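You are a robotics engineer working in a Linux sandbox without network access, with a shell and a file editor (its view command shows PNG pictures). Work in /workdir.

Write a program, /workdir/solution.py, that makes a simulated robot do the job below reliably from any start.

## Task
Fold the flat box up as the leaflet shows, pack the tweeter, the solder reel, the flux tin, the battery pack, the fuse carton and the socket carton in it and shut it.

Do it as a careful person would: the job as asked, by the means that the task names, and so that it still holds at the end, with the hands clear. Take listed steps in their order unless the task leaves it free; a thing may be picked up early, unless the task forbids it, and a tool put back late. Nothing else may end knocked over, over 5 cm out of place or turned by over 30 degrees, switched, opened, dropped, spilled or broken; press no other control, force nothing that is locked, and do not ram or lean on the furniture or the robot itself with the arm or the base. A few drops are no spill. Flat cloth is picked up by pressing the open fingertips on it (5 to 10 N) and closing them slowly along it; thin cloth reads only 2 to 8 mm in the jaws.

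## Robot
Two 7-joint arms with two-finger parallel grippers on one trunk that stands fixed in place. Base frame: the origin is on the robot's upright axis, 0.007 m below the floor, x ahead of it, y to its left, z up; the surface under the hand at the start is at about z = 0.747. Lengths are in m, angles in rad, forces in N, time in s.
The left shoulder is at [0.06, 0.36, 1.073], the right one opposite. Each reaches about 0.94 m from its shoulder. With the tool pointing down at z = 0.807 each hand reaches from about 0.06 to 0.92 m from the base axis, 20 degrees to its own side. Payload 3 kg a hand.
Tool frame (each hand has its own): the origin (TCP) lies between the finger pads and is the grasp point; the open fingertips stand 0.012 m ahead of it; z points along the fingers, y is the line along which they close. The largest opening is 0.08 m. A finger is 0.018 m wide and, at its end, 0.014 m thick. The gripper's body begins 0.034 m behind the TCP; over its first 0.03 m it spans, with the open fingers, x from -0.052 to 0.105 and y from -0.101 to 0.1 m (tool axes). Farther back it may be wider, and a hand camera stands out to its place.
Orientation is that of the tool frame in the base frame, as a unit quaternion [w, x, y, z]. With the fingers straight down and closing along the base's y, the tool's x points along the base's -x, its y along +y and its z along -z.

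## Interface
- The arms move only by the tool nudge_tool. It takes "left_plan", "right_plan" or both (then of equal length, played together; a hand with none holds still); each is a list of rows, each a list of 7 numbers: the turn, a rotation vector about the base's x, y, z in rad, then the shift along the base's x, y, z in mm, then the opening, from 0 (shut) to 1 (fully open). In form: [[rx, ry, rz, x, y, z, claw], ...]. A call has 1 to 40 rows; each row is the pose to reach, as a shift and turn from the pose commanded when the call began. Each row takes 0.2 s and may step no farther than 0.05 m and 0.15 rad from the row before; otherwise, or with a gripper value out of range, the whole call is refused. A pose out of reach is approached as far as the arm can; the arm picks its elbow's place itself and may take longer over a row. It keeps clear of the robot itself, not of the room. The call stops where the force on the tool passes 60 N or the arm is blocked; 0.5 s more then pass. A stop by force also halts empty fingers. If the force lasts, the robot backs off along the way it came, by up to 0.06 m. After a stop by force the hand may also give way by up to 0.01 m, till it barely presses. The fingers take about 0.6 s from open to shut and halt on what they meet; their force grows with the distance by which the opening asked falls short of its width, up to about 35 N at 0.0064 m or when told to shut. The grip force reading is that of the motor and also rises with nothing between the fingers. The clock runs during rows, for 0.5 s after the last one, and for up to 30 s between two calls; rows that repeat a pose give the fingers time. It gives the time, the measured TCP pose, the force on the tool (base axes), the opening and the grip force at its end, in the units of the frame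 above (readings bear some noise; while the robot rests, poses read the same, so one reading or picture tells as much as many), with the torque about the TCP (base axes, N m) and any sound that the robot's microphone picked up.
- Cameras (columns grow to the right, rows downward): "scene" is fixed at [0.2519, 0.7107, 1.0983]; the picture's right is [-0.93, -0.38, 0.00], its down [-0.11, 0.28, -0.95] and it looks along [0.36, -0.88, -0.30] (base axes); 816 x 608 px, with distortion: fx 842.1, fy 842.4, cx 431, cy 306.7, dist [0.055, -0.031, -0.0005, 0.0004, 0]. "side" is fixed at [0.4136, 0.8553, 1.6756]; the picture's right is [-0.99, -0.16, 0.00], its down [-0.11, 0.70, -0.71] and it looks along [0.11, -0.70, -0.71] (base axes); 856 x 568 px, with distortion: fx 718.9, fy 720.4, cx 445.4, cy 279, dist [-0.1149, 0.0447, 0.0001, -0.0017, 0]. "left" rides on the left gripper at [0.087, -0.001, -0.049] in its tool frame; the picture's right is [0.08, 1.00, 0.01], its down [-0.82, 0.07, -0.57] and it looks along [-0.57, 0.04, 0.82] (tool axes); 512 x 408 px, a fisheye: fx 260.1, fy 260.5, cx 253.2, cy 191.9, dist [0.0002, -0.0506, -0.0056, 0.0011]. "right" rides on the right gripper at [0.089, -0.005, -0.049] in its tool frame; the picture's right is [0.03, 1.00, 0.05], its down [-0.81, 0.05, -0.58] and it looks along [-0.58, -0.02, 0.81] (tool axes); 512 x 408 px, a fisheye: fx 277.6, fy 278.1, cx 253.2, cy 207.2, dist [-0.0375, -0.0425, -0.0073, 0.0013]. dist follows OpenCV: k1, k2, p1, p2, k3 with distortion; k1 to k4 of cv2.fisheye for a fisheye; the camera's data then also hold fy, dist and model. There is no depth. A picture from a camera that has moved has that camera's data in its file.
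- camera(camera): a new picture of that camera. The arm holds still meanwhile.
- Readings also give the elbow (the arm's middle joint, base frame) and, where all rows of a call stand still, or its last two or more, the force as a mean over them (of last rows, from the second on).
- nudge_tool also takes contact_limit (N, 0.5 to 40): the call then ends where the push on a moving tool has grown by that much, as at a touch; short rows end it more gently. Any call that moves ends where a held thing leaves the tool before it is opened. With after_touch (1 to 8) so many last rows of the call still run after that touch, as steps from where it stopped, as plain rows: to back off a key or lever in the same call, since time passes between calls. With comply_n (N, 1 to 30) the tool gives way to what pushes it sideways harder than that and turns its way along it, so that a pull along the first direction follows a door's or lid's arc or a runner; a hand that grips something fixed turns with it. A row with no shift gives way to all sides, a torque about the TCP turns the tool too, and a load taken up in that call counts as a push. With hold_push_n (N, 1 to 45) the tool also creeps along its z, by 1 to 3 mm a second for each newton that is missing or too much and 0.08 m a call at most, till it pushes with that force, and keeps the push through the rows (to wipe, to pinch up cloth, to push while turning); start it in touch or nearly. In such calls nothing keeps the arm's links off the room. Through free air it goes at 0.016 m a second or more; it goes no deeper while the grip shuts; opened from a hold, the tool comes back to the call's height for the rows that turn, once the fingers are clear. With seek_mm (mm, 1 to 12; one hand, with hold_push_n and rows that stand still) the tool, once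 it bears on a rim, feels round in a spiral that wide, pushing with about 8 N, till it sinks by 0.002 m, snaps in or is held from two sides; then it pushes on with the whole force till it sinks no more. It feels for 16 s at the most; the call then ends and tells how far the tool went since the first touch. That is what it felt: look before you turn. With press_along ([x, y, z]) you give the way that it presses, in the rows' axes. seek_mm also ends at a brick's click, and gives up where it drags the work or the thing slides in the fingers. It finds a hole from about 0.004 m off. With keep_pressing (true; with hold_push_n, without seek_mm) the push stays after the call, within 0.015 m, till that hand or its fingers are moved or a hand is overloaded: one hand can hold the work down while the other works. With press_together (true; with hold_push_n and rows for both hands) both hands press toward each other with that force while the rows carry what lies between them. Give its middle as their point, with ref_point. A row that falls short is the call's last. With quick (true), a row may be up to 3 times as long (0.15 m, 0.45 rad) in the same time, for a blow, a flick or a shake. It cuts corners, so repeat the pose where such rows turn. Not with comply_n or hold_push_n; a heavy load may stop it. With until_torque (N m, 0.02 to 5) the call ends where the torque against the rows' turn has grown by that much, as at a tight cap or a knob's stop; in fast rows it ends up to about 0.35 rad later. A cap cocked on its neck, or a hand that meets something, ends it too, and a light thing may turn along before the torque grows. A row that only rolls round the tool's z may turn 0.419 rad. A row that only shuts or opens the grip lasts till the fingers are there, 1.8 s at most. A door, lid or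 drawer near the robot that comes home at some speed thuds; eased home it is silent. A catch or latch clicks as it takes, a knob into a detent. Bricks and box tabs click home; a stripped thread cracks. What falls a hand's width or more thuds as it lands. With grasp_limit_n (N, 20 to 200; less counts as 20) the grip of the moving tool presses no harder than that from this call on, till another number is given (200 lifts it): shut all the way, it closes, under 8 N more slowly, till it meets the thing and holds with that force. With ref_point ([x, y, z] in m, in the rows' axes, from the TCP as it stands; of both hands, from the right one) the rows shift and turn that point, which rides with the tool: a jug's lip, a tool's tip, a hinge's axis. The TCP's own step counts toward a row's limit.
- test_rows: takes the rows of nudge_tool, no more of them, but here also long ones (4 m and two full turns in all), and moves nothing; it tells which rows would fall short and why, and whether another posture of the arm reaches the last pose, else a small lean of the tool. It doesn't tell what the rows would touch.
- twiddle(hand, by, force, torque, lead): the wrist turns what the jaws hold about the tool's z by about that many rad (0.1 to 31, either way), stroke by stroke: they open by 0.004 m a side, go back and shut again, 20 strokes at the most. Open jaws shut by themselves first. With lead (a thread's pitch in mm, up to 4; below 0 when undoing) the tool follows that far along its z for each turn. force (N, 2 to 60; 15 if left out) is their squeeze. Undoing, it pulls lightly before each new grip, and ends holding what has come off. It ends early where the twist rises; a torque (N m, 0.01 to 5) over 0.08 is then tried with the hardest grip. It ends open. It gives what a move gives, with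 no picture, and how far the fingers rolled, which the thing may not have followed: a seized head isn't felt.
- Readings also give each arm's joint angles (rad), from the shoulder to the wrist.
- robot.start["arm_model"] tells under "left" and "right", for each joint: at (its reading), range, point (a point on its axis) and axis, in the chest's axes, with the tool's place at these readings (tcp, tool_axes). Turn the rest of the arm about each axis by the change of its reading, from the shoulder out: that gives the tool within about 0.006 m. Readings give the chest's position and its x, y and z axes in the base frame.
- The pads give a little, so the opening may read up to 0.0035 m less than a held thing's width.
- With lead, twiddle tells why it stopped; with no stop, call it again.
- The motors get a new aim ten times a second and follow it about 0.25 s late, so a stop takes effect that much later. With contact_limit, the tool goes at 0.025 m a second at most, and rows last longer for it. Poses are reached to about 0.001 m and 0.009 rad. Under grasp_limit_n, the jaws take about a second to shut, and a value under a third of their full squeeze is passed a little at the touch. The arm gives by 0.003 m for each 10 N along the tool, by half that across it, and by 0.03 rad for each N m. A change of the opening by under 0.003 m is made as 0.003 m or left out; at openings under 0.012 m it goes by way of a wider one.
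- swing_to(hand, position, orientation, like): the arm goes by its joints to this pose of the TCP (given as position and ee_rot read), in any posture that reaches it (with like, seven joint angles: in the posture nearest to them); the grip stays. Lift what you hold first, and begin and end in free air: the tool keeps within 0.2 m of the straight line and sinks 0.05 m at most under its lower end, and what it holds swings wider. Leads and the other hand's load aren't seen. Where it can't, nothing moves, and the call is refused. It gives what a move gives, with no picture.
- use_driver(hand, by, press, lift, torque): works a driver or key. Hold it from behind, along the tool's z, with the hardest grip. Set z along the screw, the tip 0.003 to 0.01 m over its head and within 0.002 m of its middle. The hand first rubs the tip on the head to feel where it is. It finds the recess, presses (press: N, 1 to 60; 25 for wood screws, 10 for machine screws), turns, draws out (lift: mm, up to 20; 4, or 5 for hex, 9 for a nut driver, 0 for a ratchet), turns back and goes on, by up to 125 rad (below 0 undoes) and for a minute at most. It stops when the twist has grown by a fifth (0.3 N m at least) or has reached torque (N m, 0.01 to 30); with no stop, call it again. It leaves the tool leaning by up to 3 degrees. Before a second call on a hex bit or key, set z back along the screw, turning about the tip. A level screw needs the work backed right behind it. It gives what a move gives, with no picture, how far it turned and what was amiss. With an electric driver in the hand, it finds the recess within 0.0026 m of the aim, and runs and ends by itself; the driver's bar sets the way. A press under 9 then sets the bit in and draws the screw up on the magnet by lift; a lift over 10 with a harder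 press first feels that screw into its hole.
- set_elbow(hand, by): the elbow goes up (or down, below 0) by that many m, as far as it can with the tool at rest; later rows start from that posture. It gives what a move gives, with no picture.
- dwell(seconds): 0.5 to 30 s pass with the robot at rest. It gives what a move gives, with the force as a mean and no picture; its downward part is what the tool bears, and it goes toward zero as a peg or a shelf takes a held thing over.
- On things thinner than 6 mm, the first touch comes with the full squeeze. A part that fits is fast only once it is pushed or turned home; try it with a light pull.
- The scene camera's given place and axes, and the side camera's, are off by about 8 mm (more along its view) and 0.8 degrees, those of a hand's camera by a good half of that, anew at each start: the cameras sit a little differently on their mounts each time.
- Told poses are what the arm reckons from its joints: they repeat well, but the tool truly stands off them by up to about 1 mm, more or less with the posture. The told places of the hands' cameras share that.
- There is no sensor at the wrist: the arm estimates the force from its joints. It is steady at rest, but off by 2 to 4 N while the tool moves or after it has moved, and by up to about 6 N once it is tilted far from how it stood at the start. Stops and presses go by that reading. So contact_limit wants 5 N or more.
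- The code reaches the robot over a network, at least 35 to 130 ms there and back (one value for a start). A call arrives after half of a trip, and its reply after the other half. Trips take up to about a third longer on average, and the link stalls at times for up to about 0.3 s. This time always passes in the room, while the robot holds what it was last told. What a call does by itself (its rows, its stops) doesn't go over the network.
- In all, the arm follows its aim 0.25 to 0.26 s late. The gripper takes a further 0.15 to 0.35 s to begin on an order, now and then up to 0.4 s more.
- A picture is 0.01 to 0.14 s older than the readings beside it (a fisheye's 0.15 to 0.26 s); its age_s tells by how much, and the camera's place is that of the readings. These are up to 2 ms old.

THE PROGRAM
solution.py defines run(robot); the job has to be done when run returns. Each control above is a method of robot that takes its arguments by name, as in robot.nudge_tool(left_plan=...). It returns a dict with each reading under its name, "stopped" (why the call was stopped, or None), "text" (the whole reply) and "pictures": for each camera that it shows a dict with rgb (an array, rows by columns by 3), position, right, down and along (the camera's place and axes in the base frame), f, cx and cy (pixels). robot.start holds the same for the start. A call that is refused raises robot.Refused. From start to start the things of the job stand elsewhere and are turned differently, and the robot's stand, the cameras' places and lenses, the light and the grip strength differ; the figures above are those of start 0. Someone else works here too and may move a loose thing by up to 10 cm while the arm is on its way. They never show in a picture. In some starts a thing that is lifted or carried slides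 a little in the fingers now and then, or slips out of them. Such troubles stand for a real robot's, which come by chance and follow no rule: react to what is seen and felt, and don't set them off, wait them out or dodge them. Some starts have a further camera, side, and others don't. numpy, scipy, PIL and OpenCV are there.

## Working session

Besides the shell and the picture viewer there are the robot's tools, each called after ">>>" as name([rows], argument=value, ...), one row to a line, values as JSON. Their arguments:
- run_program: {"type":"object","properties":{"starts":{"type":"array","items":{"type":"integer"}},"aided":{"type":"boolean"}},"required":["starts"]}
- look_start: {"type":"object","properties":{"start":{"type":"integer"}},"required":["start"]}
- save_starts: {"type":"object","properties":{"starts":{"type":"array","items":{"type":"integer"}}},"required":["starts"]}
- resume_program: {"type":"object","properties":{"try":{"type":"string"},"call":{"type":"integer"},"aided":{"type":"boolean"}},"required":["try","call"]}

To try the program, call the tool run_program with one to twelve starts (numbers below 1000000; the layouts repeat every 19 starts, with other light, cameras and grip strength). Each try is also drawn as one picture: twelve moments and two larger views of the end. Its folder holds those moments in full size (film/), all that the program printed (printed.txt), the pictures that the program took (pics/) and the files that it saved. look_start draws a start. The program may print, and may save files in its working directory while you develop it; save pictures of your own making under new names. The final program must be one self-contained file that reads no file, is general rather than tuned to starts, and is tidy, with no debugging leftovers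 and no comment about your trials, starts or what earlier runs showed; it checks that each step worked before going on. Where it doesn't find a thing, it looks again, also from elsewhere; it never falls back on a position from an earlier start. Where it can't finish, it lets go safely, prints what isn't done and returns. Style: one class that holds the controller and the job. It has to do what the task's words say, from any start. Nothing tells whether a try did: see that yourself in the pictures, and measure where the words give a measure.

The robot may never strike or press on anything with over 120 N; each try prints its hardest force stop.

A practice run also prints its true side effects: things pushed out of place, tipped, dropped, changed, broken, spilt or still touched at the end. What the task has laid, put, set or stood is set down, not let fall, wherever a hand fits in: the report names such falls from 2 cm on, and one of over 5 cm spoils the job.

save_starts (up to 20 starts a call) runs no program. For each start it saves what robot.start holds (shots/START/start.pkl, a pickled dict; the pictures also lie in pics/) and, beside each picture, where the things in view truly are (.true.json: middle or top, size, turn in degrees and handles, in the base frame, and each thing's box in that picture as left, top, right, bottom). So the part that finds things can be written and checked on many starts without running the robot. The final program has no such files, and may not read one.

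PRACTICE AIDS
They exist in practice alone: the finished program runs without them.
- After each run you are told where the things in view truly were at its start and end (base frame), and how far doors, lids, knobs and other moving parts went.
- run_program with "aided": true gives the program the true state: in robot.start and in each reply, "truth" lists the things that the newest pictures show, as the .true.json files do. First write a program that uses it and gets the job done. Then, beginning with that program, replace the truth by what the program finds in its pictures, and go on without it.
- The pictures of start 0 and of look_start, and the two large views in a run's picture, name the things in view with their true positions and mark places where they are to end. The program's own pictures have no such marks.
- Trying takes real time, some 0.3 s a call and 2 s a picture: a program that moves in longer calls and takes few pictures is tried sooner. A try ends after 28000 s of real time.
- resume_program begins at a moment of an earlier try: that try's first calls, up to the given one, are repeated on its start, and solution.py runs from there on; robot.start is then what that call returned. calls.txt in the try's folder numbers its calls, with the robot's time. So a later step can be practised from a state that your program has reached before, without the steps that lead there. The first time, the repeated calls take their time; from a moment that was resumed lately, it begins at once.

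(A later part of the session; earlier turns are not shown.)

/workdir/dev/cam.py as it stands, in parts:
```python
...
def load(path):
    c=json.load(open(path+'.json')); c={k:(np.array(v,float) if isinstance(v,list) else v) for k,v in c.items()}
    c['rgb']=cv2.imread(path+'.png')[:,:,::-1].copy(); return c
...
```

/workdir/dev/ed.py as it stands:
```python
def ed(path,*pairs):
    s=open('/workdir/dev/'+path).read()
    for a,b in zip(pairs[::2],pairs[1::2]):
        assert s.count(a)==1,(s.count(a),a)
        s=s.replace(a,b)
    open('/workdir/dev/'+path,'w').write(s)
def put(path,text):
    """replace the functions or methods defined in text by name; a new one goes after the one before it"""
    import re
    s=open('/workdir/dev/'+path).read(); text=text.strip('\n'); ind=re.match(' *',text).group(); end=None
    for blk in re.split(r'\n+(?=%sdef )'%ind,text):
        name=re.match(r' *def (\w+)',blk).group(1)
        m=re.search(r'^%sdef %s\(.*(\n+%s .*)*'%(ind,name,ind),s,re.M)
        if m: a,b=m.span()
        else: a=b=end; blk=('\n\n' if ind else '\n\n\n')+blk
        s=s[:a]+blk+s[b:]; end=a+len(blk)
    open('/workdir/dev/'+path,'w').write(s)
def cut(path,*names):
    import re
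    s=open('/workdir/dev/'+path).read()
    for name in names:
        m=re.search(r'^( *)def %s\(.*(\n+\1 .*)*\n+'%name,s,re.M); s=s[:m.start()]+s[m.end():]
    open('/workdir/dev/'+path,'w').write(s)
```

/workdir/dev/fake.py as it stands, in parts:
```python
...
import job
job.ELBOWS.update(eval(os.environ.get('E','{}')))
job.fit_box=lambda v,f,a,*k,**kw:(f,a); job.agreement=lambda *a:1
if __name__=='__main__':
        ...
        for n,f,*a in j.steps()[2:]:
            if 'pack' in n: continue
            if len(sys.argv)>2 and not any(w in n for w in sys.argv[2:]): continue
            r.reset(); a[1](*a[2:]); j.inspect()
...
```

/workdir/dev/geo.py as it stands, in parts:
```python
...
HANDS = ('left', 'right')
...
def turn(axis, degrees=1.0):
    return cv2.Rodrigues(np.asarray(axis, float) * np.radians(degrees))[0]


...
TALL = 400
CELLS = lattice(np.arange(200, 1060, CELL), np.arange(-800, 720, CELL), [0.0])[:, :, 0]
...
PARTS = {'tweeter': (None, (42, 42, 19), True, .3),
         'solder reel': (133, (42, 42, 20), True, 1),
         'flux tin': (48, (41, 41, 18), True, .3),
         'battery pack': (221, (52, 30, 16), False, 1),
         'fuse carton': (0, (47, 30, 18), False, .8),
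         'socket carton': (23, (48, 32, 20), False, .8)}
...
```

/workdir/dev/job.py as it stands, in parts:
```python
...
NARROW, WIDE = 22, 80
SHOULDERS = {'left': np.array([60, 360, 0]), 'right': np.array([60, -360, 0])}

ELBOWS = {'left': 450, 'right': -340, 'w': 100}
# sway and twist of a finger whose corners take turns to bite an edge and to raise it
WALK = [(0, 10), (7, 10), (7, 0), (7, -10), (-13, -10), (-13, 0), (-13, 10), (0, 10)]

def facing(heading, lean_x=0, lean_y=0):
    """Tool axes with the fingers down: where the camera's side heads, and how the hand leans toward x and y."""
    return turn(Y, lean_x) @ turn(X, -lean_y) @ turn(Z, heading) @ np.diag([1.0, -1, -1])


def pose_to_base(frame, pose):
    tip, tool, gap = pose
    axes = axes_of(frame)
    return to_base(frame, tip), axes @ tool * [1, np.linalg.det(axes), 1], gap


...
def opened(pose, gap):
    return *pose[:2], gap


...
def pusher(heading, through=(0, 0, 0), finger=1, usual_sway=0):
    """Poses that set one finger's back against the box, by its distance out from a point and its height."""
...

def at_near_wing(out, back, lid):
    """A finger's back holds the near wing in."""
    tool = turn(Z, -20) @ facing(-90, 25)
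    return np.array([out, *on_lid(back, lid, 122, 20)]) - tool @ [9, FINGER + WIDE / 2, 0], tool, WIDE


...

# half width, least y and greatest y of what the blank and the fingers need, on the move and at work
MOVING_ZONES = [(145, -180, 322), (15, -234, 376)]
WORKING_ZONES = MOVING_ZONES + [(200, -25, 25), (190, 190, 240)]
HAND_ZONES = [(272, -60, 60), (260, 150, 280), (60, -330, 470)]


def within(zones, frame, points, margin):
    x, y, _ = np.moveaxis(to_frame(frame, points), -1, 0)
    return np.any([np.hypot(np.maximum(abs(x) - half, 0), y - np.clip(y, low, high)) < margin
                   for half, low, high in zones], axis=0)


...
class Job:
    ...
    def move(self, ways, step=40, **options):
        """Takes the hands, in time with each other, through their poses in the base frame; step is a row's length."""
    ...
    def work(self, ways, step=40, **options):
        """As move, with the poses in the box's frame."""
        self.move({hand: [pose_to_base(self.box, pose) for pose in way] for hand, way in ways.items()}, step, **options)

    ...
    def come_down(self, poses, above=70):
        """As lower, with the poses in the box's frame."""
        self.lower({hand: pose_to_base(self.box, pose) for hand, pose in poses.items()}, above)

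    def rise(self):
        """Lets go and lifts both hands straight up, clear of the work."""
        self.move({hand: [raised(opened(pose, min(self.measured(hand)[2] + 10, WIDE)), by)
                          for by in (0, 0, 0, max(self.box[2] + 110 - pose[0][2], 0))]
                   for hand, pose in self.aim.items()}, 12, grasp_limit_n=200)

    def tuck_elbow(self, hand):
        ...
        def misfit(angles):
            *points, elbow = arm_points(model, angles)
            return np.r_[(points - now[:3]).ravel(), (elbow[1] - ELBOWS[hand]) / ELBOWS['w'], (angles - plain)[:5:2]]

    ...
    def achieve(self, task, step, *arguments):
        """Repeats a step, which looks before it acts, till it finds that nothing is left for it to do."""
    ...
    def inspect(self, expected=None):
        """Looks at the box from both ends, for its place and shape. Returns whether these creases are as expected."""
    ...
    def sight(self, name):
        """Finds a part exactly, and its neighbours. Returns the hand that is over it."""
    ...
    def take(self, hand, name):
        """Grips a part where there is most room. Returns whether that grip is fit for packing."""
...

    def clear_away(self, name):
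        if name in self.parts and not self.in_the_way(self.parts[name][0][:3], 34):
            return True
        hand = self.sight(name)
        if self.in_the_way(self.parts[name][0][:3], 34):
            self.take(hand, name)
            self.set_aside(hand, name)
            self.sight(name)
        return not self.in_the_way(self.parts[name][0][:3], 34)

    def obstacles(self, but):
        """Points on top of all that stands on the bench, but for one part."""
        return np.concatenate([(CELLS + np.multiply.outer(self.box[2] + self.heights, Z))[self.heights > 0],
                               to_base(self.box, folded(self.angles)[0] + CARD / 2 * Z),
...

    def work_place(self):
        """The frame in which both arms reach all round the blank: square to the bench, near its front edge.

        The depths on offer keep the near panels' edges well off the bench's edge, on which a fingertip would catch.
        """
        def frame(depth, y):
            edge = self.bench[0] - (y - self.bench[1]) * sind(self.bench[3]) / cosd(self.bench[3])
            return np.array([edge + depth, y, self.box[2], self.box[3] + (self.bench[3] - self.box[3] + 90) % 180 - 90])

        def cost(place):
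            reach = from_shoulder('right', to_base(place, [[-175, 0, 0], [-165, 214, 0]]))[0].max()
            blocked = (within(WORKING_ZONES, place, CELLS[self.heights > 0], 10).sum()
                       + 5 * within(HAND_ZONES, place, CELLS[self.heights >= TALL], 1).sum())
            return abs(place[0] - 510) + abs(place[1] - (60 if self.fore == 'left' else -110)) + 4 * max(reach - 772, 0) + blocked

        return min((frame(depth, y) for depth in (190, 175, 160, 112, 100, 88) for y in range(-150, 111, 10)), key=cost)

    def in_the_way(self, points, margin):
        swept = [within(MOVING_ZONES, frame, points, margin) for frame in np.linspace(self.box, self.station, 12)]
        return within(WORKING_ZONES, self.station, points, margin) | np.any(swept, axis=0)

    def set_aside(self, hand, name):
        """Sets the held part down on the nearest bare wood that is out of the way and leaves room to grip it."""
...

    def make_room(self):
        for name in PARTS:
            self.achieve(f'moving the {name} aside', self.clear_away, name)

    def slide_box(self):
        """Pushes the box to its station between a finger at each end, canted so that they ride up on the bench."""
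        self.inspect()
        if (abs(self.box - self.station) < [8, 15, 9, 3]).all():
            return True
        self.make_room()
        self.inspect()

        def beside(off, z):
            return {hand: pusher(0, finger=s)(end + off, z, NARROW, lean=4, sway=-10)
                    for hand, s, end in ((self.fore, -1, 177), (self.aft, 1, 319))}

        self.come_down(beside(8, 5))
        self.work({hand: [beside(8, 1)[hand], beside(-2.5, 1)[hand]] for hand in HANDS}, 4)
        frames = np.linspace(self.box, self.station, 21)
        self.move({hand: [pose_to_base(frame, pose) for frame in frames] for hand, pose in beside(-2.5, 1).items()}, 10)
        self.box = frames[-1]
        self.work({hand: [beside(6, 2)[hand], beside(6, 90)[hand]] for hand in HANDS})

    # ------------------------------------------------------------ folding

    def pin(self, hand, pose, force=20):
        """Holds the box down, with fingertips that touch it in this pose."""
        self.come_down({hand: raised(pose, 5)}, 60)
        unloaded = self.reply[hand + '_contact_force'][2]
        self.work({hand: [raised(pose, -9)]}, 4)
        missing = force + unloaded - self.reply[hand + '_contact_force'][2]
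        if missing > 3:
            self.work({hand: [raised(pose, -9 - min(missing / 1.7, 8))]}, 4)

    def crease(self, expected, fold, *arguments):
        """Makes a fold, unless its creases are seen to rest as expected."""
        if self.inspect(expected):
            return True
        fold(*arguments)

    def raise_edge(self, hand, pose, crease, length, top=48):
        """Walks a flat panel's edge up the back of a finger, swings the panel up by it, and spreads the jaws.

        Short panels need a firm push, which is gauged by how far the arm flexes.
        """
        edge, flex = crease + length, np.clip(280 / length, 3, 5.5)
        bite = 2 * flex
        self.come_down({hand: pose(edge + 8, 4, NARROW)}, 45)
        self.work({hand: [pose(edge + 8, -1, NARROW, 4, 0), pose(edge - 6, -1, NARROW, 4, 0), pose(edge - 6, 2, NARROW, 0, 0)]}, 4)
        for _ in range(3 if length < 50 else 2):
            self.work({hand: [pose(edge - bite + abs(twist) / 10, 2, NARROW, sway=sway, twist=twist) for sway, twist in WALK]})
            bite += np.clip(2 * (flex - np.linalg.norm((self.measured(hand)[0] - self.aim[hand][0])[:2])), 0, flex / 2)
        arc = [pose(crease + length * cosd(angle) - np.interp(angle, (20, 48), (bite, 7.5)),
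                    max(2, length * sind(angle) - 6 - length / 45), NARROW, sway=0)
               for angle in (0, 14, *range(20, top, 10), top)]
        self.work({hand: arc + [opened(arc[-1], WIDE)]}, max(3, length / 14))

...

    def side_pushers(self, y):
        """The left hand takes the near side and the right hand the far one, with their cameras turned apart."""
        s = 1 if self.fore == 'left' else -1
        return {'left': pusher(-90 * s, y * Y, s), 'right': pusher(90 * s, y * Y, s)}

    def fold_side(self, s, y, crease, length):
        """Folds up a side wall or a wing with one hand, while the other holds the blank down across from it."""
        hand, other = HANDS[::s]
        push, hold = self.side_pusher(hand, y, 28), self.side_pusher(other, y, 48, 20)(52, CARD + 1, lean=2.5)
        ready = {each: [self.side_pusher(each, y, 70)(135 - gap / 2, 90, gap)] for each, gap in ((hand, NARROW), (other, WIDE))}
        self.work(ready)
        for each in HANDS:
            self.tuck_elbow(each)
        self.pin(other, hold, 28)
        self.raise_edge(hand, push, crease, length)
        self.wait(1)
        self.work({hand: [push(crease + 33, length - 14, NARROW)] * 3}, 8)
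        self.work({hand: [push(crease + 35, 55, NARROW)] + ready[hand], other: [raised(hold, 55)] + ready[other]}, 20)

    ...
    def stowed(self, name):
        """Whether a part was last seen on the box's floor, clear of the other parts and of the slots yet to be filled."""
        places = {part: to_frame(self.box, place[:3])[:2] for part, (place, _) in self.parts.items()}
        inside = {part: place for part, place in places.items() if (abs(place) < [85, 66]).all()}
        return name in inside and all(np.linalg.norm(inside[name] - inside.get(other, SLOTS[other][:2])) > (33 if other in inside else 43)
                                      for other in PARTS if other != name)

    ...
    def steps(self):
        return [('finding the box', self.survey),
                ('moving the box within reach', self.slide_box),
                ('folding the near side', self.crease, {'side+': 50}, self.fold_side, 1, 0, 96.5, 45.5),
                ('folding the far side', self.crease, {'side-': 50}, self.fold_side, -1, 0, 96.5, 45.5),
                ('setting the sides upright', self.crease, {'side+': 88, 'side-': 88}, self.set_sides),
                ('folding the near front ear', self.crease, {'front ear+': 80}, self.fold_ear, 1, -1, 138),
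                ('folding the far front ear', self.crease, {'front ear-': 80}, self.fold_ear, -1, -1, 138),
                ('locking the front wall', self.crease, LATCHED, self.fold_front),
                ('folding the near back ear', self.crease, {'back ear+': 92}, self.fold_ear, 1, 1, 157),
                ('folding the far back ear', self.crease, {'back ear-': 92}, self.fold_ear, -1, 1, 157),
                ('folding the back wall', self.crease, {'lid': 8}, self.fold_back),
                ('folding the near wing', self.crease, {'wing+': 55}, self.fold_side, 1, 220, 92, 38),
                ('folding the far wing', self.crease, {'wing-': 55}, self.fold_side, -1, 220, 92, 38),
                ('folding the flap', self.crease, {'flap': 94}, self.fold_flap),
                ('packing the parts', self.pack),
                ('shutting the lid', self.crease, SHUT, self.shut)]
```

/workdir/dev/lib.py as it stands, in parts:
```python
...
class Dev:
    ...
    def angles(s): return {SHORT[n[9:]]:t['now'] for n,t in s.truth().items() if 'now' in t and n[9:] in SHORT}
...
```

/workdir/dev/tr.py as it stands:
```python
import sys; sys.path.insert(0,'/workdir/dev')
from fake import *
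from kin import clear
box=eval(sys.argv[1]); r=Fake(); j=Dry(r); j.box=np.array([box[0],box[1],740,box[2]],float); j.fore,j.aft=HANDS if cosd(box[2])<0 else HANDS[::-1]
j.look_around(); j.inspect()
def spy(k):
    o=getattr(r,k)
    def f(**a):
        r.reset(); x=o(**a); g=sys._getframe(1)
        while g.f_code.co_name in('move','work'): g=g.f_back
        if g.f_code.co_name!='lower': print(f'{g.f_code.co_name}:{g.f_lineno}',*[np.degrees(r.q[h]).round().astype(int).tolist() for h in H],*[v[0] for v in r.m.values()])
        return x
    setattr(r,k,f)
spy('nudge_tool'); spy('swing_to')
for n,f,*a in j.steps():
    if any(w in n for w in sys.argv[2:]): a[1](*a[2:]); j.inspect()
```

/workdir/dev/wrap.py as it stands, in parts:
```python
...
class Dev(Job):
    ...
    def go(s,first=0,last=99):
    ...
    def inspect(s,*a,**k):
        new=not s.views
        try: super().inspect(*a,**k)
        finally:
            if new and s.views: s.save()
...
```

```bash
cd /workdir/dev; python - <<'E'
from ed import *
ed('job.py',"ELBOWS = {'left': 450, 'right': -340, 'w': 100}\n","",
"'right': np.array([60, -360, 0])}\n","'right': np.array([60, -360, 0])}\nELBOW_Y = {'left': 480, 'right': -340}\n",
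"(elbow[1] - ELBOWS[hand]) / ELBOWS['w']","(elbow[1] - ELBOW_Y[hand]) / 100",
'''# half width, least y and greatest y of what the blank and the fingers need, on the move and at work
MOVING_ZONES = [(145, -180, 322), (15, -234, 376)]
WORKING_ZONES = MOVING_ZONES + [(200, -25, 25), (190, 190, 240)]
HAND_ZONES = [(272, -60, 60), (260, 150, 280), (60, -330, 470)]
''','''# half width, least y and greatest y of the room that box and fingers need on the bench, and the hands above it
MOVING_ZONES = [(145, -180, 322), (15, -234, 376)]
FOLDING_ZONES = MOVING_ZONES + [(200, -50, 50), (190, 170, 270)], [(272, -70, 70), (260, 150, 290), (60, -330, 470)]
SHUTTING_ZONES = [(140, -90, 330)], [(200, -150, 420)]
''',
'''def at_near_wing(out, back, lid):
    """A finger's back holds the near wing in."""
    tool = turn(Z, -20) @ facing(-90, 25)''','''def at_near_wing(out, back, lid):
    """A finger's back holds the near wing in."""
    tool = turn(Z, -20) @ facing(-90, np.interp(back + lid, (100, 150), (25, 16)))''',
'''            blocked = (within(WORKING_ZONES, place, CELLS[self.heights > 0], 10).sum()
                       + 5 * within(HAND_ZONES, place, CELLS[self.heights >= TALL], 1).sum())
            return abs(place[0] - 510) + abs(place[1] - (60 if self.fore == 'left' else -110)) + 4 * max(reach - 772, 0) + blocked
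''','''            return (abs(place[0] - 520) + abs(place[1] - (30 if self.fore == 'left' else -80)) + 4 * max(reach - 772, 0)
                    + self.clutter(place, *FOLDING_ZONES))
''',
"within(WORKING_ZONES, self.station, points, margin)","within(FOLDING_ZONES[0], self.station, points, margin)",
'''    def work_place(self):''','''    def clutter(self, frame, low, high):
        return within(low, frame, CELLS[self.heights > 0], 10).sum() + 5 * within(high, frame, CELLS[self.heights >= TALL], 1).sum()

    def work_place(self):''',
"                ('shutting the lid',","                ('moving the box back', self.move_back),\n                ('shutting the lid',")
put('job.py','''
    def clear_away(self, name):
        def harmless():
            return name in self.parts and (self.stowed(name) or not self.in_the_way(self.parts[name][0][:3], 34))

        if not harmless():
            hand = self.sight(name)
            if not harmless():
                self.take(hand, name)
                self.set_aside(hand, name)
                self.sight(name)
        return harmless()
''')
put('job.py','''
    def slide_box(self):
        """Slides the box to its station: by the front wall once that stands, before that between a finger at each end."""
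        def beside(off, z):
            return {hand: pusher(0, finger=s)(end + off, z, NARROW, lean=4, sway=-10)
                    for hand, s, end in ((self.fore, -1, 177), (self.aft, 1, 319))}

        self.inspect()
        if (abs(self.box - self.station) < [8, 15, 9, 3]).all():
            return True
        for name in PARTS:
            self.achieve(f'moving the {name} aside', self.clear_away, name)
        self.inspect()
        if self.angles['front'] > 60:
            hold = {self.fore: (np.array([0, -78, 32]), facing(0), 0)}
            self.come_down({self.fore: opened(hold[self.fore], 30)})
            self.work({self.fore: [hold[self.fore]] * 4}, grasp_limit_n=20)
        else:
            hold = beside(-2.5, 1)
            self.come_down(beside(8, 5))
            self.work({hand: [beside(8, 1)[hand], hold[hand]] for hand in HANDS}, 4)
        frames = np.linspace(self.box, self.station, 21)
        self.move({hand: [pose_to_base(frame, pose) for frame in frames] for hand, pose in hold.items()}, 10)
        self.box = frames[-1]
        if self.aft in hold:
            self.work({hand: [beside(13, 2)[hand]] for hand in HANDS})
        self.rise()

    def move_back(self):
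        """Moves the packed box to where a hand has room to lean toward the robot."""
        self.station = min((self.station + [by, 0, 0, 0] for by in (0, *range(20, 130, 10))),
                           key=lambda place: abs(place[0] - 560) + self.clutter(place, *SHUTTING_ZONES))
        return self.slide_box()
''')
cut('job.py','make_room')
put('job.py','''
    def crease(self, expected, fold, *arguments):
        """Makes a fold, unless its creases are seen to rest as expected."""
        if self.inspect(expected):
            return True
        if (abs(self.box - self.station) > [25, 40, 9, 9]).any():
            self.achieve('moving the box within reach', self.slide_box)
        fold(*arguments)
''')
ed('fake.py',"job.ELBOWS.update(eval(os.environ.get('E','{}')))\n","","if 'pack' in n: continue","if 'pack' in n: continue\n            if 'moving' in n: j.box[0]=max(j.box[0],min(j.box[0]+75,560)); j.inspect(); continue")
ed('wrap.py',"        n=0\n","        n=0; robot.start.setdefault('arm_model',pickle.load(open('/workdir/shots/0/start.pkl','rb'))['arm_model'])\n")
E
python fake.py "[(431,30,176),(469,30,186),(520,30,180),(561,20,176),(511,-80,6)]"
cat > /workdir/solution.py <<'E'
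import sys; sys.path.insert(0,'/workdir/dev')
from wrap import *
def run(robot):
    j=Dev(robot)
    try:
        j.go(0,1); print(j.bench,j.station); j.go(1)
    except RuntimeError as e: print(e)
E
cp /workdir/solution.py /workdir/dev/driver.py
```

```text
swings 37
he near side link=[38, 29, 32, 33, 25]@raise_edge:528 jm=[5, 9, 15, 22, 27]@fold_side:545
the far side link=[48, 40, 42, 42, 26]@raise_edge:523 jm=[4, 10, 17, 22, 27]@fold_side:545
ides upright
ar front ear link=[18, 1, 40, 82, 78]@fold_ear:586 jm=[4, 8, 15, 23, 13]@lower:196
ar front ear
e front wall jm=[11, 0, 30, 38, 26]@raise_edge:523 err=[0, -10, 0, 0, 0]@raise_edge:523
ear back ear link=[90, 82, 89, 94, 23]@fold_ear:586
far back ear link=[8, 52, 77, 85, 67]@fold_ear:586
he back wall link=[57, 57, 57, 57, 25]@fold_back:635 elb=[-395, -337, -334, -341, -347]@look_from:42
he near wing jm=[20, 24, 33, 34, 0]@fold_side:552
the far wing link=[27, 22, 18, 12, 38]@raise_edge:523 jm=[20, 24, 33, 33, 2]@fold_side:552
ing the flap link=[36, 8, 11, 23, 36]@fold_flap:650
ting the lid link=[35, 26, 29, 31, 42]@look_from:42 jm=[6, 15, 16, 17, 10]@shut:701
```

```bash
cd /workdir/dev; python tr.py "(469,30,186)" "near front" "locking" "flap"| grep -v squeeze | cut -c1-130; python tr.py "(561,20,176)" "far wing" | cut -c1-130
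```

```text
pin:500 [24, -13, 3, 149, 1, 44, -28] [13, 36, 22, 132, 2, 8, -68] 209 108 25 0 -278
pin:503 [24, -13, 3, 149, 1, 44, -28] [13, 37, 21, 132, 2, 7, -68] 219 113 25 0 -274
tuck_elbow:224 [26, 0, 19, 166, 44, 9, -82] [13, 37, 21, 132, 2, 7, -68] 999 999 999 0 0
fold_ear:586 [37, 21, 7, 147, 45, 6, -86] [13, 37, 21, 132, 2, 7, -68] 98 7 17 0 -273
fold_ear:588 [37, 6, 1, 157, 35, 12, -80] [13, 37, 21, 132, 2, 7, -68] 98 7 17 0 -273
rise:208 [37, 0, -1, 158, 27, 16, -73] [5, 18, 31, 136, 9, 22, -70] 143 67 16 0 -303
look_from:42 [28, -13, -1, 149, 0, 44, -27] [-6, -1, 24, 134, 0, 47, -83] 173 99 16 0 -334
tuck_elbow:224 [28, -13, -1, 149, 0, 44, -27] [12, -1, 6, 134, 0, 47, -83] 999 999 999 0 0
tuck_elbow:224 [28, -13, -1, 149, 0, 44, -27] [4, 25, 31, 136, 0, 16, -65] 999 999 999 0 0
pin:500 [28, -13, -1, 149, 0, 44, -27] [10, 36, 23, 132, -4, 8, -63] 209 117 25 0 -287
pin:503 [28, -13, -1, 149, 0, 44, -27] [11, 37, 22, 132, -4, 7, -63] 219 123 25 0 -282
tuck_elbow:224 [-15, 15, 27, 153, -27, 15, 43] [11, 37, 22, 132, -4, 7, -63] 999 999 999 0 0
raise_edge:521 [-3, 24, 15, 149, -38, 10, 54] [11, 37, 22, 132, -4, 7, -63] 136 135 25 0 -281
raise_edge:523 [-4, 24, 15, 149, -39, 10, 65] [11, 37, 22, 132, -4, 7, -63] 141 139 14 0 -281
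raise_edge:523 [-8, 25, 19, 148, -45, 11, 69] [11, 37, 22, 132, -4, 7, -63] 139 137 0 -10 -281
raise_edge:528 [-20, 15, 42, 148, -26, 23, 51] [11, 37, 22, 132, -4, 7, -63] 101 83 24 0 -281
fold_front:596 [-14, 27, 35, 144, -33, 11, 56] [11, 37, 22, 132, -4, 7, -63] 60 50 26 0 -281
fold_front:598 [-14, 27, 35, 144, -33, 11, 56] [3, 11, 20, 143, -9, 26, -66] 60 53 30 0 -325
rise:208 [-21, 22, 49, 133, -11, 46, 43] [3, 10, 20, 143, -7, 28, -67] 142 133 31 0 -325
look_from:42 [-25, -21, 53, 149, 23, 47, -44] [-2, -1, 20, 134, 0, 47, -83] 153 143 25 0 -334
tuck_elbow:224 [38, -13, -11, 149, -4, 44, -24] [-2, -1, 20, 134, 0, 47, -83] 999 999 999 0 0
fold_flap:644 [38, -13, -11, 149, -4, 44, -24] [-5, 9, 10, 141, -3, 30, 2] 289 218 25 0 -357
tuck_elbow:224 [-8, 60, 58, 105, -61, 43, -6] [-5, 9, 10, 141, -3, 30, 2] 999 999 999 0 0
pin:500 [-3, 66, 51, 101, -67, 38, -4] [-5, 9, 10, 141, -3, 30, 2] 114 87 33 0 -357
pin:503 [-3, 67, 50, 100, -67, 38, -4] [-5, 9, 10, 141, -3, 30, 2] 122 88 32 0 -357
raise_edge:521 [-3, 67, 50, 100, -67, 38, -4] [0, 28, 5, 138, -10, 14, 8] 64 64 32 0 -352
raise_edge:523 [-3, 67, 50, 100, -67, 38, -4] [5, 28, 2, 139, -3, 14, 14] 65 63 26 0 -357
raise_edge:523 [-3, 67, 50, 100, -67, 38, -4] [8, 28, 0, 139, 1, 14, 11] 62 60 26 0 -350
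raise_edge:523 [-3, 67, 50, 100, -67, 38, -4] [12, 28, -3, 139, 6, 14, 8] 60 58 26 0 -345
raise_edge:528 [-3, 67, 50, 100, -67, 38, -4] [11, 25, -2, 139, 3, 17, 1] 57 51 32 0 -323
fold_flap:649 [-3, 67, 50, 100, -67, 38, -4] [13, 25, -2, 138, 3, 16, 3] 45 36 32 0 -323
fold_flap:650 [-41, 44, 67, 138, -63, 33, -10] [13, 25, -2, 138, 3, 16, 3] 40 38 33 0 -316
fold_flap:651 [-41, 44, 67, 138, -63, 33, -10] [13, 27, -2, 138, 3, 15, 3] 229 204 36 0 -315
fold_flap:653 [-41, 44, 67, 138, -63, 33, -10] [8, 15, -3, 141, 2, 24, -3] 232 207 33 0 -342
look_from:42 [-83, 37, 110, 147, -43, 56, 5] [9, -1, 9, 134, 0, 47, -83] 274 218 27 0 -343
tuck_elbow:224 [38, -13, -11, 149, -4, 44, -24] [9, -1, 9, 134, 0, 47, -83] 999 999 999 0 0
fold_side:545 [25, 28, 27, 126, -9, 20, -38] [-13, 34, 19, 110, 4, 36, -87] 173 145 41 0 -389
tuck_elbow:224 [-11, 53, 63, 121, -65, 39, -3] [-13, 34, 19, 110, 4, 36, -87] 999 999 999 0 0
pin:500 [6, 65, 50, 101, -68, 36, 16] [-13, 34, 19, 110, 4, 36, -87] 132 105 34 0 -389
pin:503 [7, 66, 49, 100, -68, 35, 16] [-13, 34, 19, 110, 4, 36, -87] 137 109 33 0 -389
raise_edge:521 [7, 66, 49, 100, -68, 35, 16] [6, 45, 5, 103, -7, 33, -71] 71 29 33 0 -347
raise_edge:523 [7, 66, 49, 100, -68, 35, 16] [8, 44, 2, 105, -3, 32, -63] 64 19 33 0 -375
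raise_edge:523 [7, 66, 49, 100, -68, 35, 16] [10, 43, 1, 105, -1, 31, -64] 61 17 33 0 -371
raise_edge:523 [7, 66, 49, 100, -68, 35, 16] [11, 43, 0, 106, 0, 31, -65] 59 14 33 0 -367
raise_edge:528 [7, 66, 49, 100, -68, 35, 16] [9, 40, 2, 107, -2, 32, -73] 65 31 33 0 -314
fold_side:551 [7, 66, 49, 100, -68, 35, 16] [-3, 42, 13, 106, 8, 30, -87] 81 56 33 0 -358
fold_side:552 [-11, 53, 63, 121, -64, 39, -3] [-8, 33, 14, 110, 9, 36, -90] 92 68 35 0 -374
look_from:42 [-58, 36, 86, 126, -43, 59, -12] [1, 6, 13, 125, -2, 49, -75] 181 145 44 0 -368
tuck_elbow:224 [4, 4, 18, 129, -2, 47, -41] [1, 6, 13, 125, -2, 49, -75] 999 999 999 0 0
```

>>> run_program(starts=[18], aided=true)

```text
start 18: the program ran to its end; ended at 424 s after 215 calls; force stops 0; side effects: none; picture: runs/059_start18/film.png
truly, at the start (base frame, m): flat box middle [0.567, 0.058, 0.739], turned 137.0 degrees; tweeter middle [0.49, 0.313, 0.748], turned 67.0 degrees; flat box inside top [0.566, 0.057, 0.74], turned 137.0 degrees; solder reel middle [0.658, -0.327, 0.747], turned -33.0 degrees; flux tin middle [0.739, -0.335, 0.746], turned -22.0 degrees; battery pack middle [0.755, 0.306, 0.745], turned -126.0 degrees; fuse carton middle [0.659, 0.33, 0.746], turned 45.0 degrees; socket carton middle [0.495, -0.378, 0.748], turned 42.0 degrees; flat box left lid wing middle [0.507, -0.167, 0.739], turned to 0.0 degrees (shut 90.0, open 0.0); flat box left back ear middle [0.583, -0.099, 0.739], turned to 0.0 degrees (shut 90.0, open 0.0); flat box right front ear middle [0.552, 0.217, 0.739], turned to -0.0 degrees (shut 90.0, open 0.0); blue jack plug middle [0.565, 0.419, 0.744], turned 172.0 degrees; flat box inner wall middle [0.673, 0.172, 0.739], turned to -0.0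 degrees (shut 90.0, open 0.0); flat box lid middle [0.429, -0.091, 0.739], turned to -0.0 degrees (shut 90.0, open 0.0); flat box wall top middle [0.656, 0.153, 0.739], turned to -0.0 degrees (shut 90.0, open 0.0); flat box left side middle [0.654, -0.023, 0.739], turned to 0.0 degrees (shut 90.0, open 0.0)
truly, at the end (base frame, m): flat box middle [0.52, 0.031, 0.739], turned -176.0 degrees; tweeter middle [0.49, 0.313, 0.748], turned 67.0 degrees; flat box inside top [0.52, 0.029, 0.74], turned -176.0 degrees; solder reel middle [0.658, -0.327, 0.747], turned -33.0 degrees; flux tin middle [0.739, -0.335, 0.746], turned -22.0 degrees; battery pack middle [0.755, 0.306, 0.745], turned -126.0 degrees; fuse carton middle [0.659, 0.33, 0.746], turned 45.0 degrees; socket carton middle [0.495, -0.378, 0.748], turned 42.0 degrees; flat box right front ear middle [0.406, 0.13, 0.758], turned to 0.0 degrees (shut 90.0, open 0.0); flat box left back ear middle [0.646, -0.065, 0.739], turned to 0.1 degrees (shut 90.0, open 0.0); flat box right side middle [0.413, 0.023, 0.759], turned to 62.1 degrees (shut 90.0, open 0.0); flat box left side middle [0.639, 0.039, 0.739], turned to 0.0 degrees (shut 90.0, open 0.0); flat box left lid wing middle [0.643, -0.168, 0.739], turned to 0.0 degrees (shut 90.0, open 0.0); flat box front wall middle [0.513, 0.135, 0.739], turned to 0.0 degrees (shut 90.0, open 0.0); flat box back wall middle [0.527, -0.073, 0.739], turned to -0.0 degrees (shut 90.0, open 0.0); flat box wall top middle [0.511, 0.16, 0.739], turned to -0.0 degrees (shut 90.0, open 0.0)
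truly, parts that move: flat box left lid wing turns from 90 (shut) to 0 (open) degrees: 0 at the start, 0 to 0 on the way, 0 at the end; flat box left back ear turns from 90 (shut) to 0 (open) degrees: 0 at the start, 0 to 0.1 on the way, 0.1 at the end; flat box right front ear turns from 90 (shut) to 0 (open) degrees: -0 at the start, -0 to -0 on the way, 0 at the end; flat box inner wall turns from 90 (shut) to 0 (open) degrees: -0 at the start, -0 to -0 on the way, -0 at the end; flat box lid turns from 90 (shut) to 0 (open) degrees: -0 at the start, -0 to 0.4 on the way, 0 at the end; flat box wall top turns from 90 (shut) to 0 (open) degrees: -0 at the start, -0 to -0 on the way, -0 at the end; flat box left side turns from 90 (shut) to 0 (open) degrees: 0 at the start, 0 to 0 on the way, 0 at the end; flat box right side turns from 90 (shut) to 0 (open) degrees: 0 at the start, 0 to 106.7 on the way, 62.1 at the end
[ 465.5 -616.   737.3  185. ] [509.   30.  737.3 185. ]
folding the near side failed
```

```bash
cd /workdir/runs/059_start18; cat rep.txt | head -30; ls *.pkl | tr '\n' ' '; sed -n 28,62p log.txt | cut -c1-170
```

```text
24 32s #0 1.00 b[0. 2. 2.] y-0 
43 71s #1 1.00 b[1. 1. 2.] y0 
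215 424s #2 0.00 b[1. 1. 2.] y-0 s+=62/59
109.pkl 131.pkl 153.pkl 175.pkl 197.pkl 215.pkl 24.pkl 30.pkl 43.pkl 65.pkl 87.pkl c27.pkl 45 76s tuck_elbow:224 b[2 1 2] y0
46 77s lower:196 r[-99 12 71] f[ 0 -1 -0] g80 b[2 1 2] y0
47 78s lower:199 r[-99 12 40] f[ 1 1 -0] g80 b[2 1 2] y0
48 80s lower:200 r[-99 12 11] f[ 0 -1 -0] g80 b[2 1 2] y0
49 82s pin:500 r[-99 12 5] f[ 5 3 18] g80 b[2 1 2] y0
50 82s pin:503 r[-99 12 5] f[ 8 4 28] g80 b[2 1 2] y0
51 84s lower:196 l[174 -28 49] f[ 1 1 -2] g23 r[-99 12 5] f[ 9 3 29] g80 b[2 1 2] y0
52 84s lower:199 l[175 -28 32] f[1 1 0] g23 r[-99 12 5] f[ 8 4 29] g80 b[2 1 2] y0
53 86s lower:200 l[175 -28 4] f[ 1 0 -2] g23 r[-99 12 5] f[ 8 3 28] g80 b[2 1 2] y0
54 88s raise_edge:521 l[165 -30 1] f[10 -3 -2] g21 r[-101 11 5] f[ 5 2 26] g80 b[-0 1 2] y-1 s+=2
55 92s raise_edge:523 l[160 -34 0] f[ 8 -3 -5] g21 r[-104 12 5] f[-2 1 22] g79 b[-6 0 2] y-1 s+=9
56 96s raise_edge:523 l[157 -34 -0] f[ 9 -4 -4] g21 r[-105 12 5] f[-4 1 23] g79 b[-7 1 2] y-2 s+=15
57 99s raise_edge:523 l[154 -34 1] f[ 9 -5 -2] g21 r[-105 12 6] f[-7 -0 20] g79 b[-9 1 2] y-2 s+=19
58 103s raise_edge:528 l[145 -28 28] f[3 1 2] g80 r[-105 12 6] f[-6 -1 20] g79 b[-9 1 2] y-2 s+=87
59 105s fold_side:550 r[-105 12 6] f[-6 -1 20] g79 b[-9 1 2] y-2
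60 106s fold_side:551 l[154 -28 32] f[ 0 0 -1] g22 r[-105 12 6] f[-6 -1 20] g79 b[-9 1 2] y-2 s+=46
61 108s fold_side:552 l[148 -70 90] f[ 0 0 -2] g22 r[-149 70 90] f[ 1 -0 -2] g80 b[-7 1 2] y-2
62 111s look_from:243 l[ 20 -140 220] f[-0 -1 -0] g80 r[-45 240 230] f[ 1 -0 -2] g80 b[-7 1 2] y-2
65 115s tuck_elbow:224 b[-7 1 2] y-2
66 117s fold_side:545 l[149 -71 90] f[-1 1 -2] g22 r[-148 69 90] f[ 2 0 -1] g80 b[1 2 2] y0
67 120s tuck_elbow:224 b[1 2 2] y0
68 121s lower:196 r[-99 12 71] f[-1 1 -3] g80 b[1 2 2] y0
69 122s lower:199 r[-99 12 39] f[1 0 1] g80 b[1 2 2] y0
70 124s lower:200 r[-100 12 11] f[ 0 -1 -2] g80 b[1 2 2] y0
71 126s pin:500 r[-99 12 6] f[ 5 3 16] g80 b[1 2 2] y0
72 127s pin:503 r[-100 12 5] f[ 8 4 27] g80 b[1 2 2] y0
73 128s lower:196 l[175 -28 49] f[ 1 1 -2] g22 r[-100 12 5] f[ 6 1 26] g80 b[1 2 2] y0
74 129s lower:199 l[174 -29 32] f[ 1 0 -0] g22 r[-100 12 5] f[ 7 3 27] g80 b[1 2 2] y0
75 130s lower:200 l[175 -28 4] f[ 1 -0 -1] g22 r[-100 12 5] f[ 7 3 27] g80 b[1 2 2] y0
76 132s raise_edge:521 l[161 -28 3] f[ 3 -1 1] g21 r[-100 12 5] f[ 5 2 25] g80 b[1 2 2] y0 s+=54
77 136s raise_edge:523 l[156 -33 2] f[ 2 0 -2] g22 r[-100 12 5] f[ 5 2 25] g80 b[1 2 2] y0 s+=64
78 140s raise_edge:523 l[154 -32 2] f[ 1 1 -0] g21 r[-100 12 5] f[ 5 2 26] g80 b[1 2 2] y0 s+=66
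79 143s raise_edge:523 l[152 -32 2] f[ 2 -1 -2] g21 r[-101 12 5] f[ 4 2 24] g80 b[1 2 2] y0 s+=70
80 148s raise_edge:528 l[146 -28 28] f[ 5 -1 2] g79 r[-101 12 6] f[ 3 3 24] g80 b[0 2 2] y0 s+=103
81 149s fold_side:550 r[-101 12 6] f[ 3 2 24] g80 b[0 2 2] y0
```

```bash
cd /workdir/dev; python - <<'E'
from ed import *
ed('wrap.py',"try: super().inspect(*a,**k)","try: return super().inspect(*a,**k)")
ed('job.py',"WALK = [(0, 10), (7, 10), (7, 0), (7, -10), (-13, -10), (-13, 0), (-13, 10), (0, 10)]","WALK = [(0, 10), (10, 10), (10, 0), (10, -10), (-10, -10), (-10, 0), (-10, 10), (0, 10)]",
"length, top=48):","length, top=48, tilt=3):","NARROW, sway=sway, twist=twist)","NARROW, sway=sway + tilt, twist=twist)",
"self.raise_edge(hand, push, crease, length)","self.raise_edge(hand, push, crease, length, tilt=-3)")
cut('job.py','side_pushers')
E
```

```text
(no output)
```

>>> run_program(starts=[18,6,13], aided=true)

```text
start 18: the program ran to its end; ended at 1226 s after 603 calls; force stops 0; side effects: none; picture: runs/060_start18/film.png
truly, at the start (base frame, m): flat box middle [0.567, 0.058, 0.739], turned 137.0 degrees; tweeter middle [0.49, 0.313, 0.748], turned 67.0 degrees; flat box inside top [0.566, 0.057, 0.74], turned 137.0 degrees; solder reel middle [0.658, -0.327, 0.747], turned -33.0 degrees; flux tin middle [0.739, -0.335, 0.746], turned -22.0 degrees; battery pack middle [0.755, 0.306, 0.745], turned -126.0 degrees; fuse carton middle [0.659, 0.33, 0.746], turned 45.0 degrees; socket carton middle [0.495, -0.378, 0.748], turned 42.0 degrees; flat box left lid wing middle [0.507, -0.167, 0.739], turned to 0.0 degrees (shut 90.0, open 0.0); flat box left back ear middle [0.583, -0.099, 0.739], turned to 0.0 degrees (shut 90.0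, open 0.0); flat box right front ear middle [0.552, 0.217, 0.739], turned to -0.0 degrees (shut 90.0, open 0.0); blue jack plug middle [0.565, 0.419, 0.744], turned 172.0 degrees; flat box inner wall middle [0.673, 0.172, 0.739], turned to -0.0 degrees (shut 90.0, open 0.0); flat box lid middle [0.429, -0.091, 0.739], turned to -0.0 degrees (shut 90.0, open 0.0); flat box wall top middle [0.656, 0.153, 0.739], turned to -0.0 degrees (shut 90.0, open 0.0); flat box left side middle [0.654, -0.023, 0.739], turned to 0.0 degrees (shut 90.0, open 0.0)
truly, at the end (base frame, m): flat box middle [0.557, 0.029, 0.739], turned -176.0 degrees; tweeter middle [0.512, -0.013, 0.751], turned 116.0 degrees; flat box inside top [0.557, 0.027, 0.74], turned -176.0 degrees; solder reel middle [0.606, -0.006, 0.75], turned -50.0 degrees; flux tin middle [0.558, -0.013, 0.749], turned -13.0 degrees; battery pack middle [0.555, 0.052, 0.748], turned -176.0 degrees; fuse carton middle [0.495, 0.048, 0.749], turned 3.0 degrees; socket carton middle [0.612, 0.055, 0.751], turned 4.0 degrees; flat box wall top middle [0.552, 0.107, 0.784], turned to 78.2 degrees (shut 90.0, open 0.0); flat box left front ear middle [0.62, 0.111, 0.762], turned to 89.6 degrees (shut 90.0, open 0.0); flat box left side middle [0.653, 0.035, 0.761], turned to 88.6 degrees (shut 90.0, open 0.0); flat box inner wall middle [0.552, 0.103, 0.763], turned to 100.7 degrees (shut 90.0, open 0.0); flat box front wall middle [0.551, 0.11, 0.761], turned to 89.4 degrees (shut 90.0, open 0.0); flat box right side middle [0.449, 0.022, 0.759], turned to 61.4 degrees (shut 90.0, open 0.0); flat box right front ear middle [0.439, 0.128, 0.756], turned to -8.0 degrees (shut 90.0, open 0.0); flat box left back ear middle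 [0.633, -0.044, 0.762], turned to 91.6 degrees (shut 90.0, open 0.0)
truly, parts that move: flat box left lid wing turns from 90 (shut) to 0 (open) degrees: 0 at the start, -2.8 to 106.3 on the way, 56.7 at the end; flat box left back ear turns from 90 (shut) to 0 (open) degrees: 0 at the start, -20.5 to 158.6 on the way, 91.6 at the end; flat box right front ear turns from 90 (shut) to 0 (open) degrees: -0 at the start, -20.8 to -0 on the way, -8 at the end; flat box inner wall turns from 90 (shut) to 0 (open) degrees: -0 at the start, -0 to 112.4 on the way, 100.7 at the end; flat box lid turns from 90 (shut) to 0 (open) degrees: -0 at the start, -0 to 16.9 on the way, 8.7 at the end; flat box wall top turns from 90 (shut) to 0 (open) degrees: -0 at the start, -0 to 78.6 on the way, 78.2 at the end; flat box left side turns from 90 (shut) to 0 (open) degrees: 0 at the start, 0 to 145.1 on the way, 88.6 at the end; flat box right side turns from 90 (shut) to 0 (open) degrees: 0 at the start, 0 to 145.3 on the way, 61.4 at the end
[ 465.1 -612.   737.2  185. ] [509.   30.  737.2 185. ]
shutting the lid failed

start 6: the program ran to its end; ended at 5800 s after 4108 calls; force stops 1, the hardest at 60 N; side effects: none; picture: runs/060_start6/film.png
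truly, at the start (base frame, m): flat box middle [0.477, -0.091, 0.751], turned 160.0 degrees; tweeter middle [0.518, -0.49, 0.761], turned -19.0 degrees; flat box inside top [0.476, -0.092, 0.753], turned 160.0 degrees; solder reel middle [0.521, 0.14, 0.759], turned 51.0 degrees; flux tin middle [0.355, -0.452, 0.758], turned -35.0 degrees; battery pack middle [0.656, 0.144, 0.758], turned -45.0 degrees; fuse carton middle [0.471, 0.292, 0.759], turned -41.0 degrees; socket carton middle [0.631, -0.309, 0.76], turned 160.0 degrees; flat box wall top middle [0.522, 0.032, 0.751], turned to -0.0 degrees (shut 90.0, open 0.0); flat box inner wall middle [0.53, 0.055, 0.751], turned to 0.0 degrees (shut 90.0, open 0.0); flat box front wall middle [0.513, 0.007, 0.751], turned to -0.0 degrees (shut 90.0, open 0.0); flat box right front ear middle [0.402, 0.051, 0.751], turned to -0.0 degrees (shut 90.0, open 0.0); flat box left lid wing middle [0.508, -0.322, 0.751], turned to 0.0 degrees (shut 90.0, open 0.0); flat box lid middle [0.406, -0.281, 0.751], turned to -0.0 degrees (shut 90.0, open 0.0); flat box lid flap middle [0.374, -0.37, 0.751], turned to 0.0 degrees (shut 90.0, open 0.0); flat box right side middle [0.365, -0.049, 0.751], turned to 0.0 degrees (shut 90.0, open 0.0)
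truly, at the end (base frame, m): flat box middle [0.462, 0.038, 0.751], turned 174.0 degrees; tweeter middle [0.395, 0.006, 0.764], turned 41.0 degrees; flat box inside top [0.461, 0.036, 0.753], turned 174.0 degrees; solder reel middle [0.61, 0.276, 0.759], turned 41.0 degrees; flux tin middle [0.564, -0.413, 0.758], turned -20.0 degrees; battery pack middle [0.656, 0.144, 0.758], turned -45.0 degrees; fuse carton middle [0.483, 0.372, 0.759], turned 91.0 degrees; socket carton middle [0.631, -0.309, 0.76], turned 160.0 degrees; flat box right back ear middle [0.382, -0.032, 0.774], turned to 91.1 degrees (shut 90.0, open 0.0); flat box right lid wing middle [0.339, -0.15, 0.786], turned to 52.4 degrees (shut 90.0, open 0.0); flat box lid middle [0.441, -0.162, 0.772], turned to 12.1 degrees (shut 90.0, open 0.0); flat box back wall middle [0.451, -0.066, 0.752], turned to 2.4 degrees (shut 90.0, open 0.0); flat box right side middle [0.365, 0.048, 0.774], turned to 88.7 degrees (shut 90.0, open 0.0); flat box lid flap middle [0.433, -0.23, 0.808], turned to 94.1 degrees (shut 90.0, open 0.0); flat box left back ear middle [0.524, -0.047, 0.774], turned to 90.6 degrees (shut 90.0, open 0.0); flat box right front ear middle [0.402, 0.123, 0.774], turned to 89.6 degrees (shut 90.0, open 0.0)
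truly, parts that move: flat box wall top turns from 90 (shut) to 0 (open) degrees: -0 at the start, -0 to 98.3 on the way, 81.6 at the end; flat box inner wall turns from 90 (shut) to 0 (open) degrees: 0 at the start, 0 to 104.9 on the way, 97.4 at the end; flat box front wall turns from 90 (shut) to 0 (open) degrees: -0 at the start, -0 to 92.2 on the way, 89.4 at the end; flat box right front ear turns from 90 (shut) to 0 (open) degrees: -0 at the start, -15.4 to 139.9 on the way, 89.6 at the end; flat box left lid wing turns from 90 (shut) to 0 (open) degrees: 0 at the start, -2.1 to 104.8 on the way, 17 at the end; flat box lid turns from 90 (shut) to 0 (open) degrees: -0 at the start, -0 to 12.5 on the way, 12.1 at the end; flat box lid flap turns from 90 (shut) to 0 (open) degrees: 0 at the start, 0 to 160.5 on the way, 94.1 at the end; flat box right side turns from 90 (shut) to 0 (open) degrees: 0 at the start, 0 to 143.7 on the way, 88.7 at the end
king the tweeter: the tweeter was not found
Setback in packing the tweeter: the tweeter was not found
Setback in packing the tweeter: the tweeter was not found
Setback in packing the tweeter: the tweeter was not found
Setback in packing the tweeter: the tweeter was not found
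Setback in packing the tweeter: the tweeter was not found
Setback in packing the parts: packing the tweeter failed
Setback in packing the tweeter: the tweeter was not found
Setback in packing the tweeter: the tweeter was not found
Setback in packing the tweeter: the tweeter was not found
Setback in packing the tweeter: the tweeter was not found
Setback in packing the tweeter: the tweeter was not found
Setback in packing the tweeter: the tweeter was not found
Setback in packing the tweeter: the tweeter was not found
Setback in packing the tweeter: the tweeter was not found
Setback in packing the parts: packing the tweeter failed
Setback in packing the tweeter: the tweeter was not found
Setback in packing the tweeter: the tweeter was not found
Setback in packing the tweeter: the tweeter was not found
Setback in packing the tweeter: the tweeter was not found
Setback in packing the tweeter: the tweeter was not found
Setback in packing the tweeter: the tweeter was not found
Setback in packing the tweeter: the tweeter was not found
Setback in packing the tweeter: the tweeter was not found
Setback in packing the parts: packing the tweeter failed
Setback in packing the tweeter: the tweeter was not found
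Setback in packing the tweeter: the tweeter was not found
Setback in packing the tweeter: the tweeter was not found
Setback in packing the tweeter: the tweeter was not found
Setback in packing the tweeter: the tweeter was not found
Setback in packing the tweeter: the tweeter was not found
Setback in packing the tweeter: the tweeter was not found
Setback in packing the tweeter: the tweeter was not found
Setback in packing the parts: packing the tweeter failed
Setback in packing the tweeter: the tweeter was not found
Setback in packing the tweeter: the tweeter was not found
Setback in packing the tweeter: the tweeter was not found
Setback in packing the tweeter: the tweeter was not found
Setback in packing the tweeter: the tweeter was not found
Setback in packing the tweeter: the tweeter was not found
Setback in packing the tweeter: the tweeter was not found
Setback in packing the tweeter: the tweeter was not found
Setback in packing the parts: packing the tweeter failed
packing the parts failed

start 13: the program ran to its end; ended at 840 s after 477 calls; force stops 1, the hardest at 60 N; side effects: none; picture: runs/060_start13/film.png
truly, at the start (base frame, m): flat box middle [0.555, 0.038, 0.732], turned -12.0 degrees; tweeter middle [0.694, -0.28, 0.742], turned 163.0 degrees; flat box inside top [0.555, 0.04, 0.733], turned -12.0 degrees; solder reel middle [0.801, 0.329, 0.741], turned -79.0 degrees; flux tin middle [0.443, 0.279, 0.74], turned 2.0 degrees; battery pack middle [0.51, 0.425, 0.739], turned 175.0 degrees; fuse carton middle [0.558, -0.332, 0.74], turned 123.0 degrees; socket carton middle [0.635, -0.416, 0.741], turned 57.0 degrees; flat box left lid wing middle [0.491, 0.263, 0.732], turned to 0.0 degrees (shut 90.0, open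 0.0); flat box lid middle [0.597, 0.237, 0.732], turned to 0.0 degrees (shut 90.0, open 0.0); flat box lid flap middle [0.617, 0.33, 0.732], turned to 0.0 degrees (shut 90.0, open 0.0); flat box right front ear middle [0.649, -0.091, 0.732], turned to -0.0 degrees (shut 90.0, open 0.0); flat box inner wall middle [0.523, -0.114, 0.732], turned to 0.0 degrees (shut 90.0, open 0.0); flat box left back ear middle [0.46, 0.165, 0.732], turned to 0.0 degrees (shut 90.0, open 0.0); flat box wall top middle [0.528, -0.089, 0.732], turned to -0.0 degrees (shut 90.0, open 0.0); flat box back wall middle [0.577, 0.14, 0.732], turned to -0.0 degrees (shut 90.0, open 0.0)
truly, at the end (base frame, m): flat box middle [0.521, -0.078, 0.732], turned 7.0 degrees; tweeter middle [0.711, -0.316, 0.742], turned 128.0 degrees; flat box inside top [0.521, -0.076, 0.734], turned 7.0 degrees; solder reel middle [0.801, 0.329, 0.741], turned -79.0 degrees; flux tin middle [0.418, 0.448, 0.74], turned 29.0 degrees; battery pack middle [0.51, 0.425, 0.739], turned 175.0 degrees; fuse carton middle [0.57, -0.368, 0.74], turned 179.0 degrees; socket carton middle [0.635, -0.416, 0.741], turned 57.0 degrees; flat box right front ear middle [0.601, -0.153, 0.757], turned to 77.6 degrees (shut 90.0, open 0.0); flat box lid middle [0.498, 0.124, 0.732], turned to 0.0 degrees (shut 90.0, open 0.0); flat box front wall middle [0.533, -0.181, 0.732], turned to 0.0 degrees (shut 90.0, open 0.0); flat box inner wall middle [0.538, -0.229, 0.746], turned to 0.4 degrees (shut 90.0, open 0.0); flat box wall top middle [0.536, -0.207, 0.734], turned to 27.9 degrees (shut 90.0, open 0.0); flat box left front ear middle [0.432, -0.195, 0.754], turned to 0.1 degrees (shut 90.0, open 0.0); flat box back wall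 middle [0.509, 0.026, 0.732], turned to -0.0 degrees (shut 90.0, open 0.0); flat box lid flap middle [0.487, 0.218, 0.732], turned to 0.0 degrees (shut 90.0, open 0.0)
truly, parts that move: flat box left lid wing turns from 90 (shut) to 0 (open) degrees: 0 at the start, 0 to 0.6 on the way, 0.6 at the end; flat box lid turns from 90 (shut) to 0 (open) degrees: 0 at the start, -0.1 to 0 on the way, 0 at the end; flat box lid flap turns from 90 (shut) to 0 (open) degrees: 0 at the start, 0 to 0 on the way, 0 at the end; flat box right front ear turns from 90 (shut) to 0 (open) degrees: -0 at the start, -22.3 to 138.8 on the way, 77.6 at the end; flat box inner wall turns from 90 (shut) to 0 (open) degrees: 0 at the start, -0.8 to 5.3 on the way, 0.4 at the end; flat box left back ear turns from 90 (shut) to 0 (open) degrees: 0 at the start, -3.9 to 0 on the way, -0.7 at the end; flat box wall top turns from 90 (shut) to 0 (open) degrees: -0 at the start, -0 to 34.1 on the way, 27.9 at the end; flat box back wall turns from 90 (shut) to 0 (open) degrees: -0 at the start, -0 to 0.1 on the way, -0 at the end
[ 468.7 -540.6  730.8  186. ] [509.3 -90.  730.8 366. ]
Carrying the flux tin: stopped in row 1 (left hand): the held thing left the tool; the commanded pose is now the measured one
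Setback in locking the front wall: stopped in row 13 (left hand): the force on the tool passed its limit at 60 N (the readings are from after the stop); the commanded pose is now the measured one
locking the front wall failed
```

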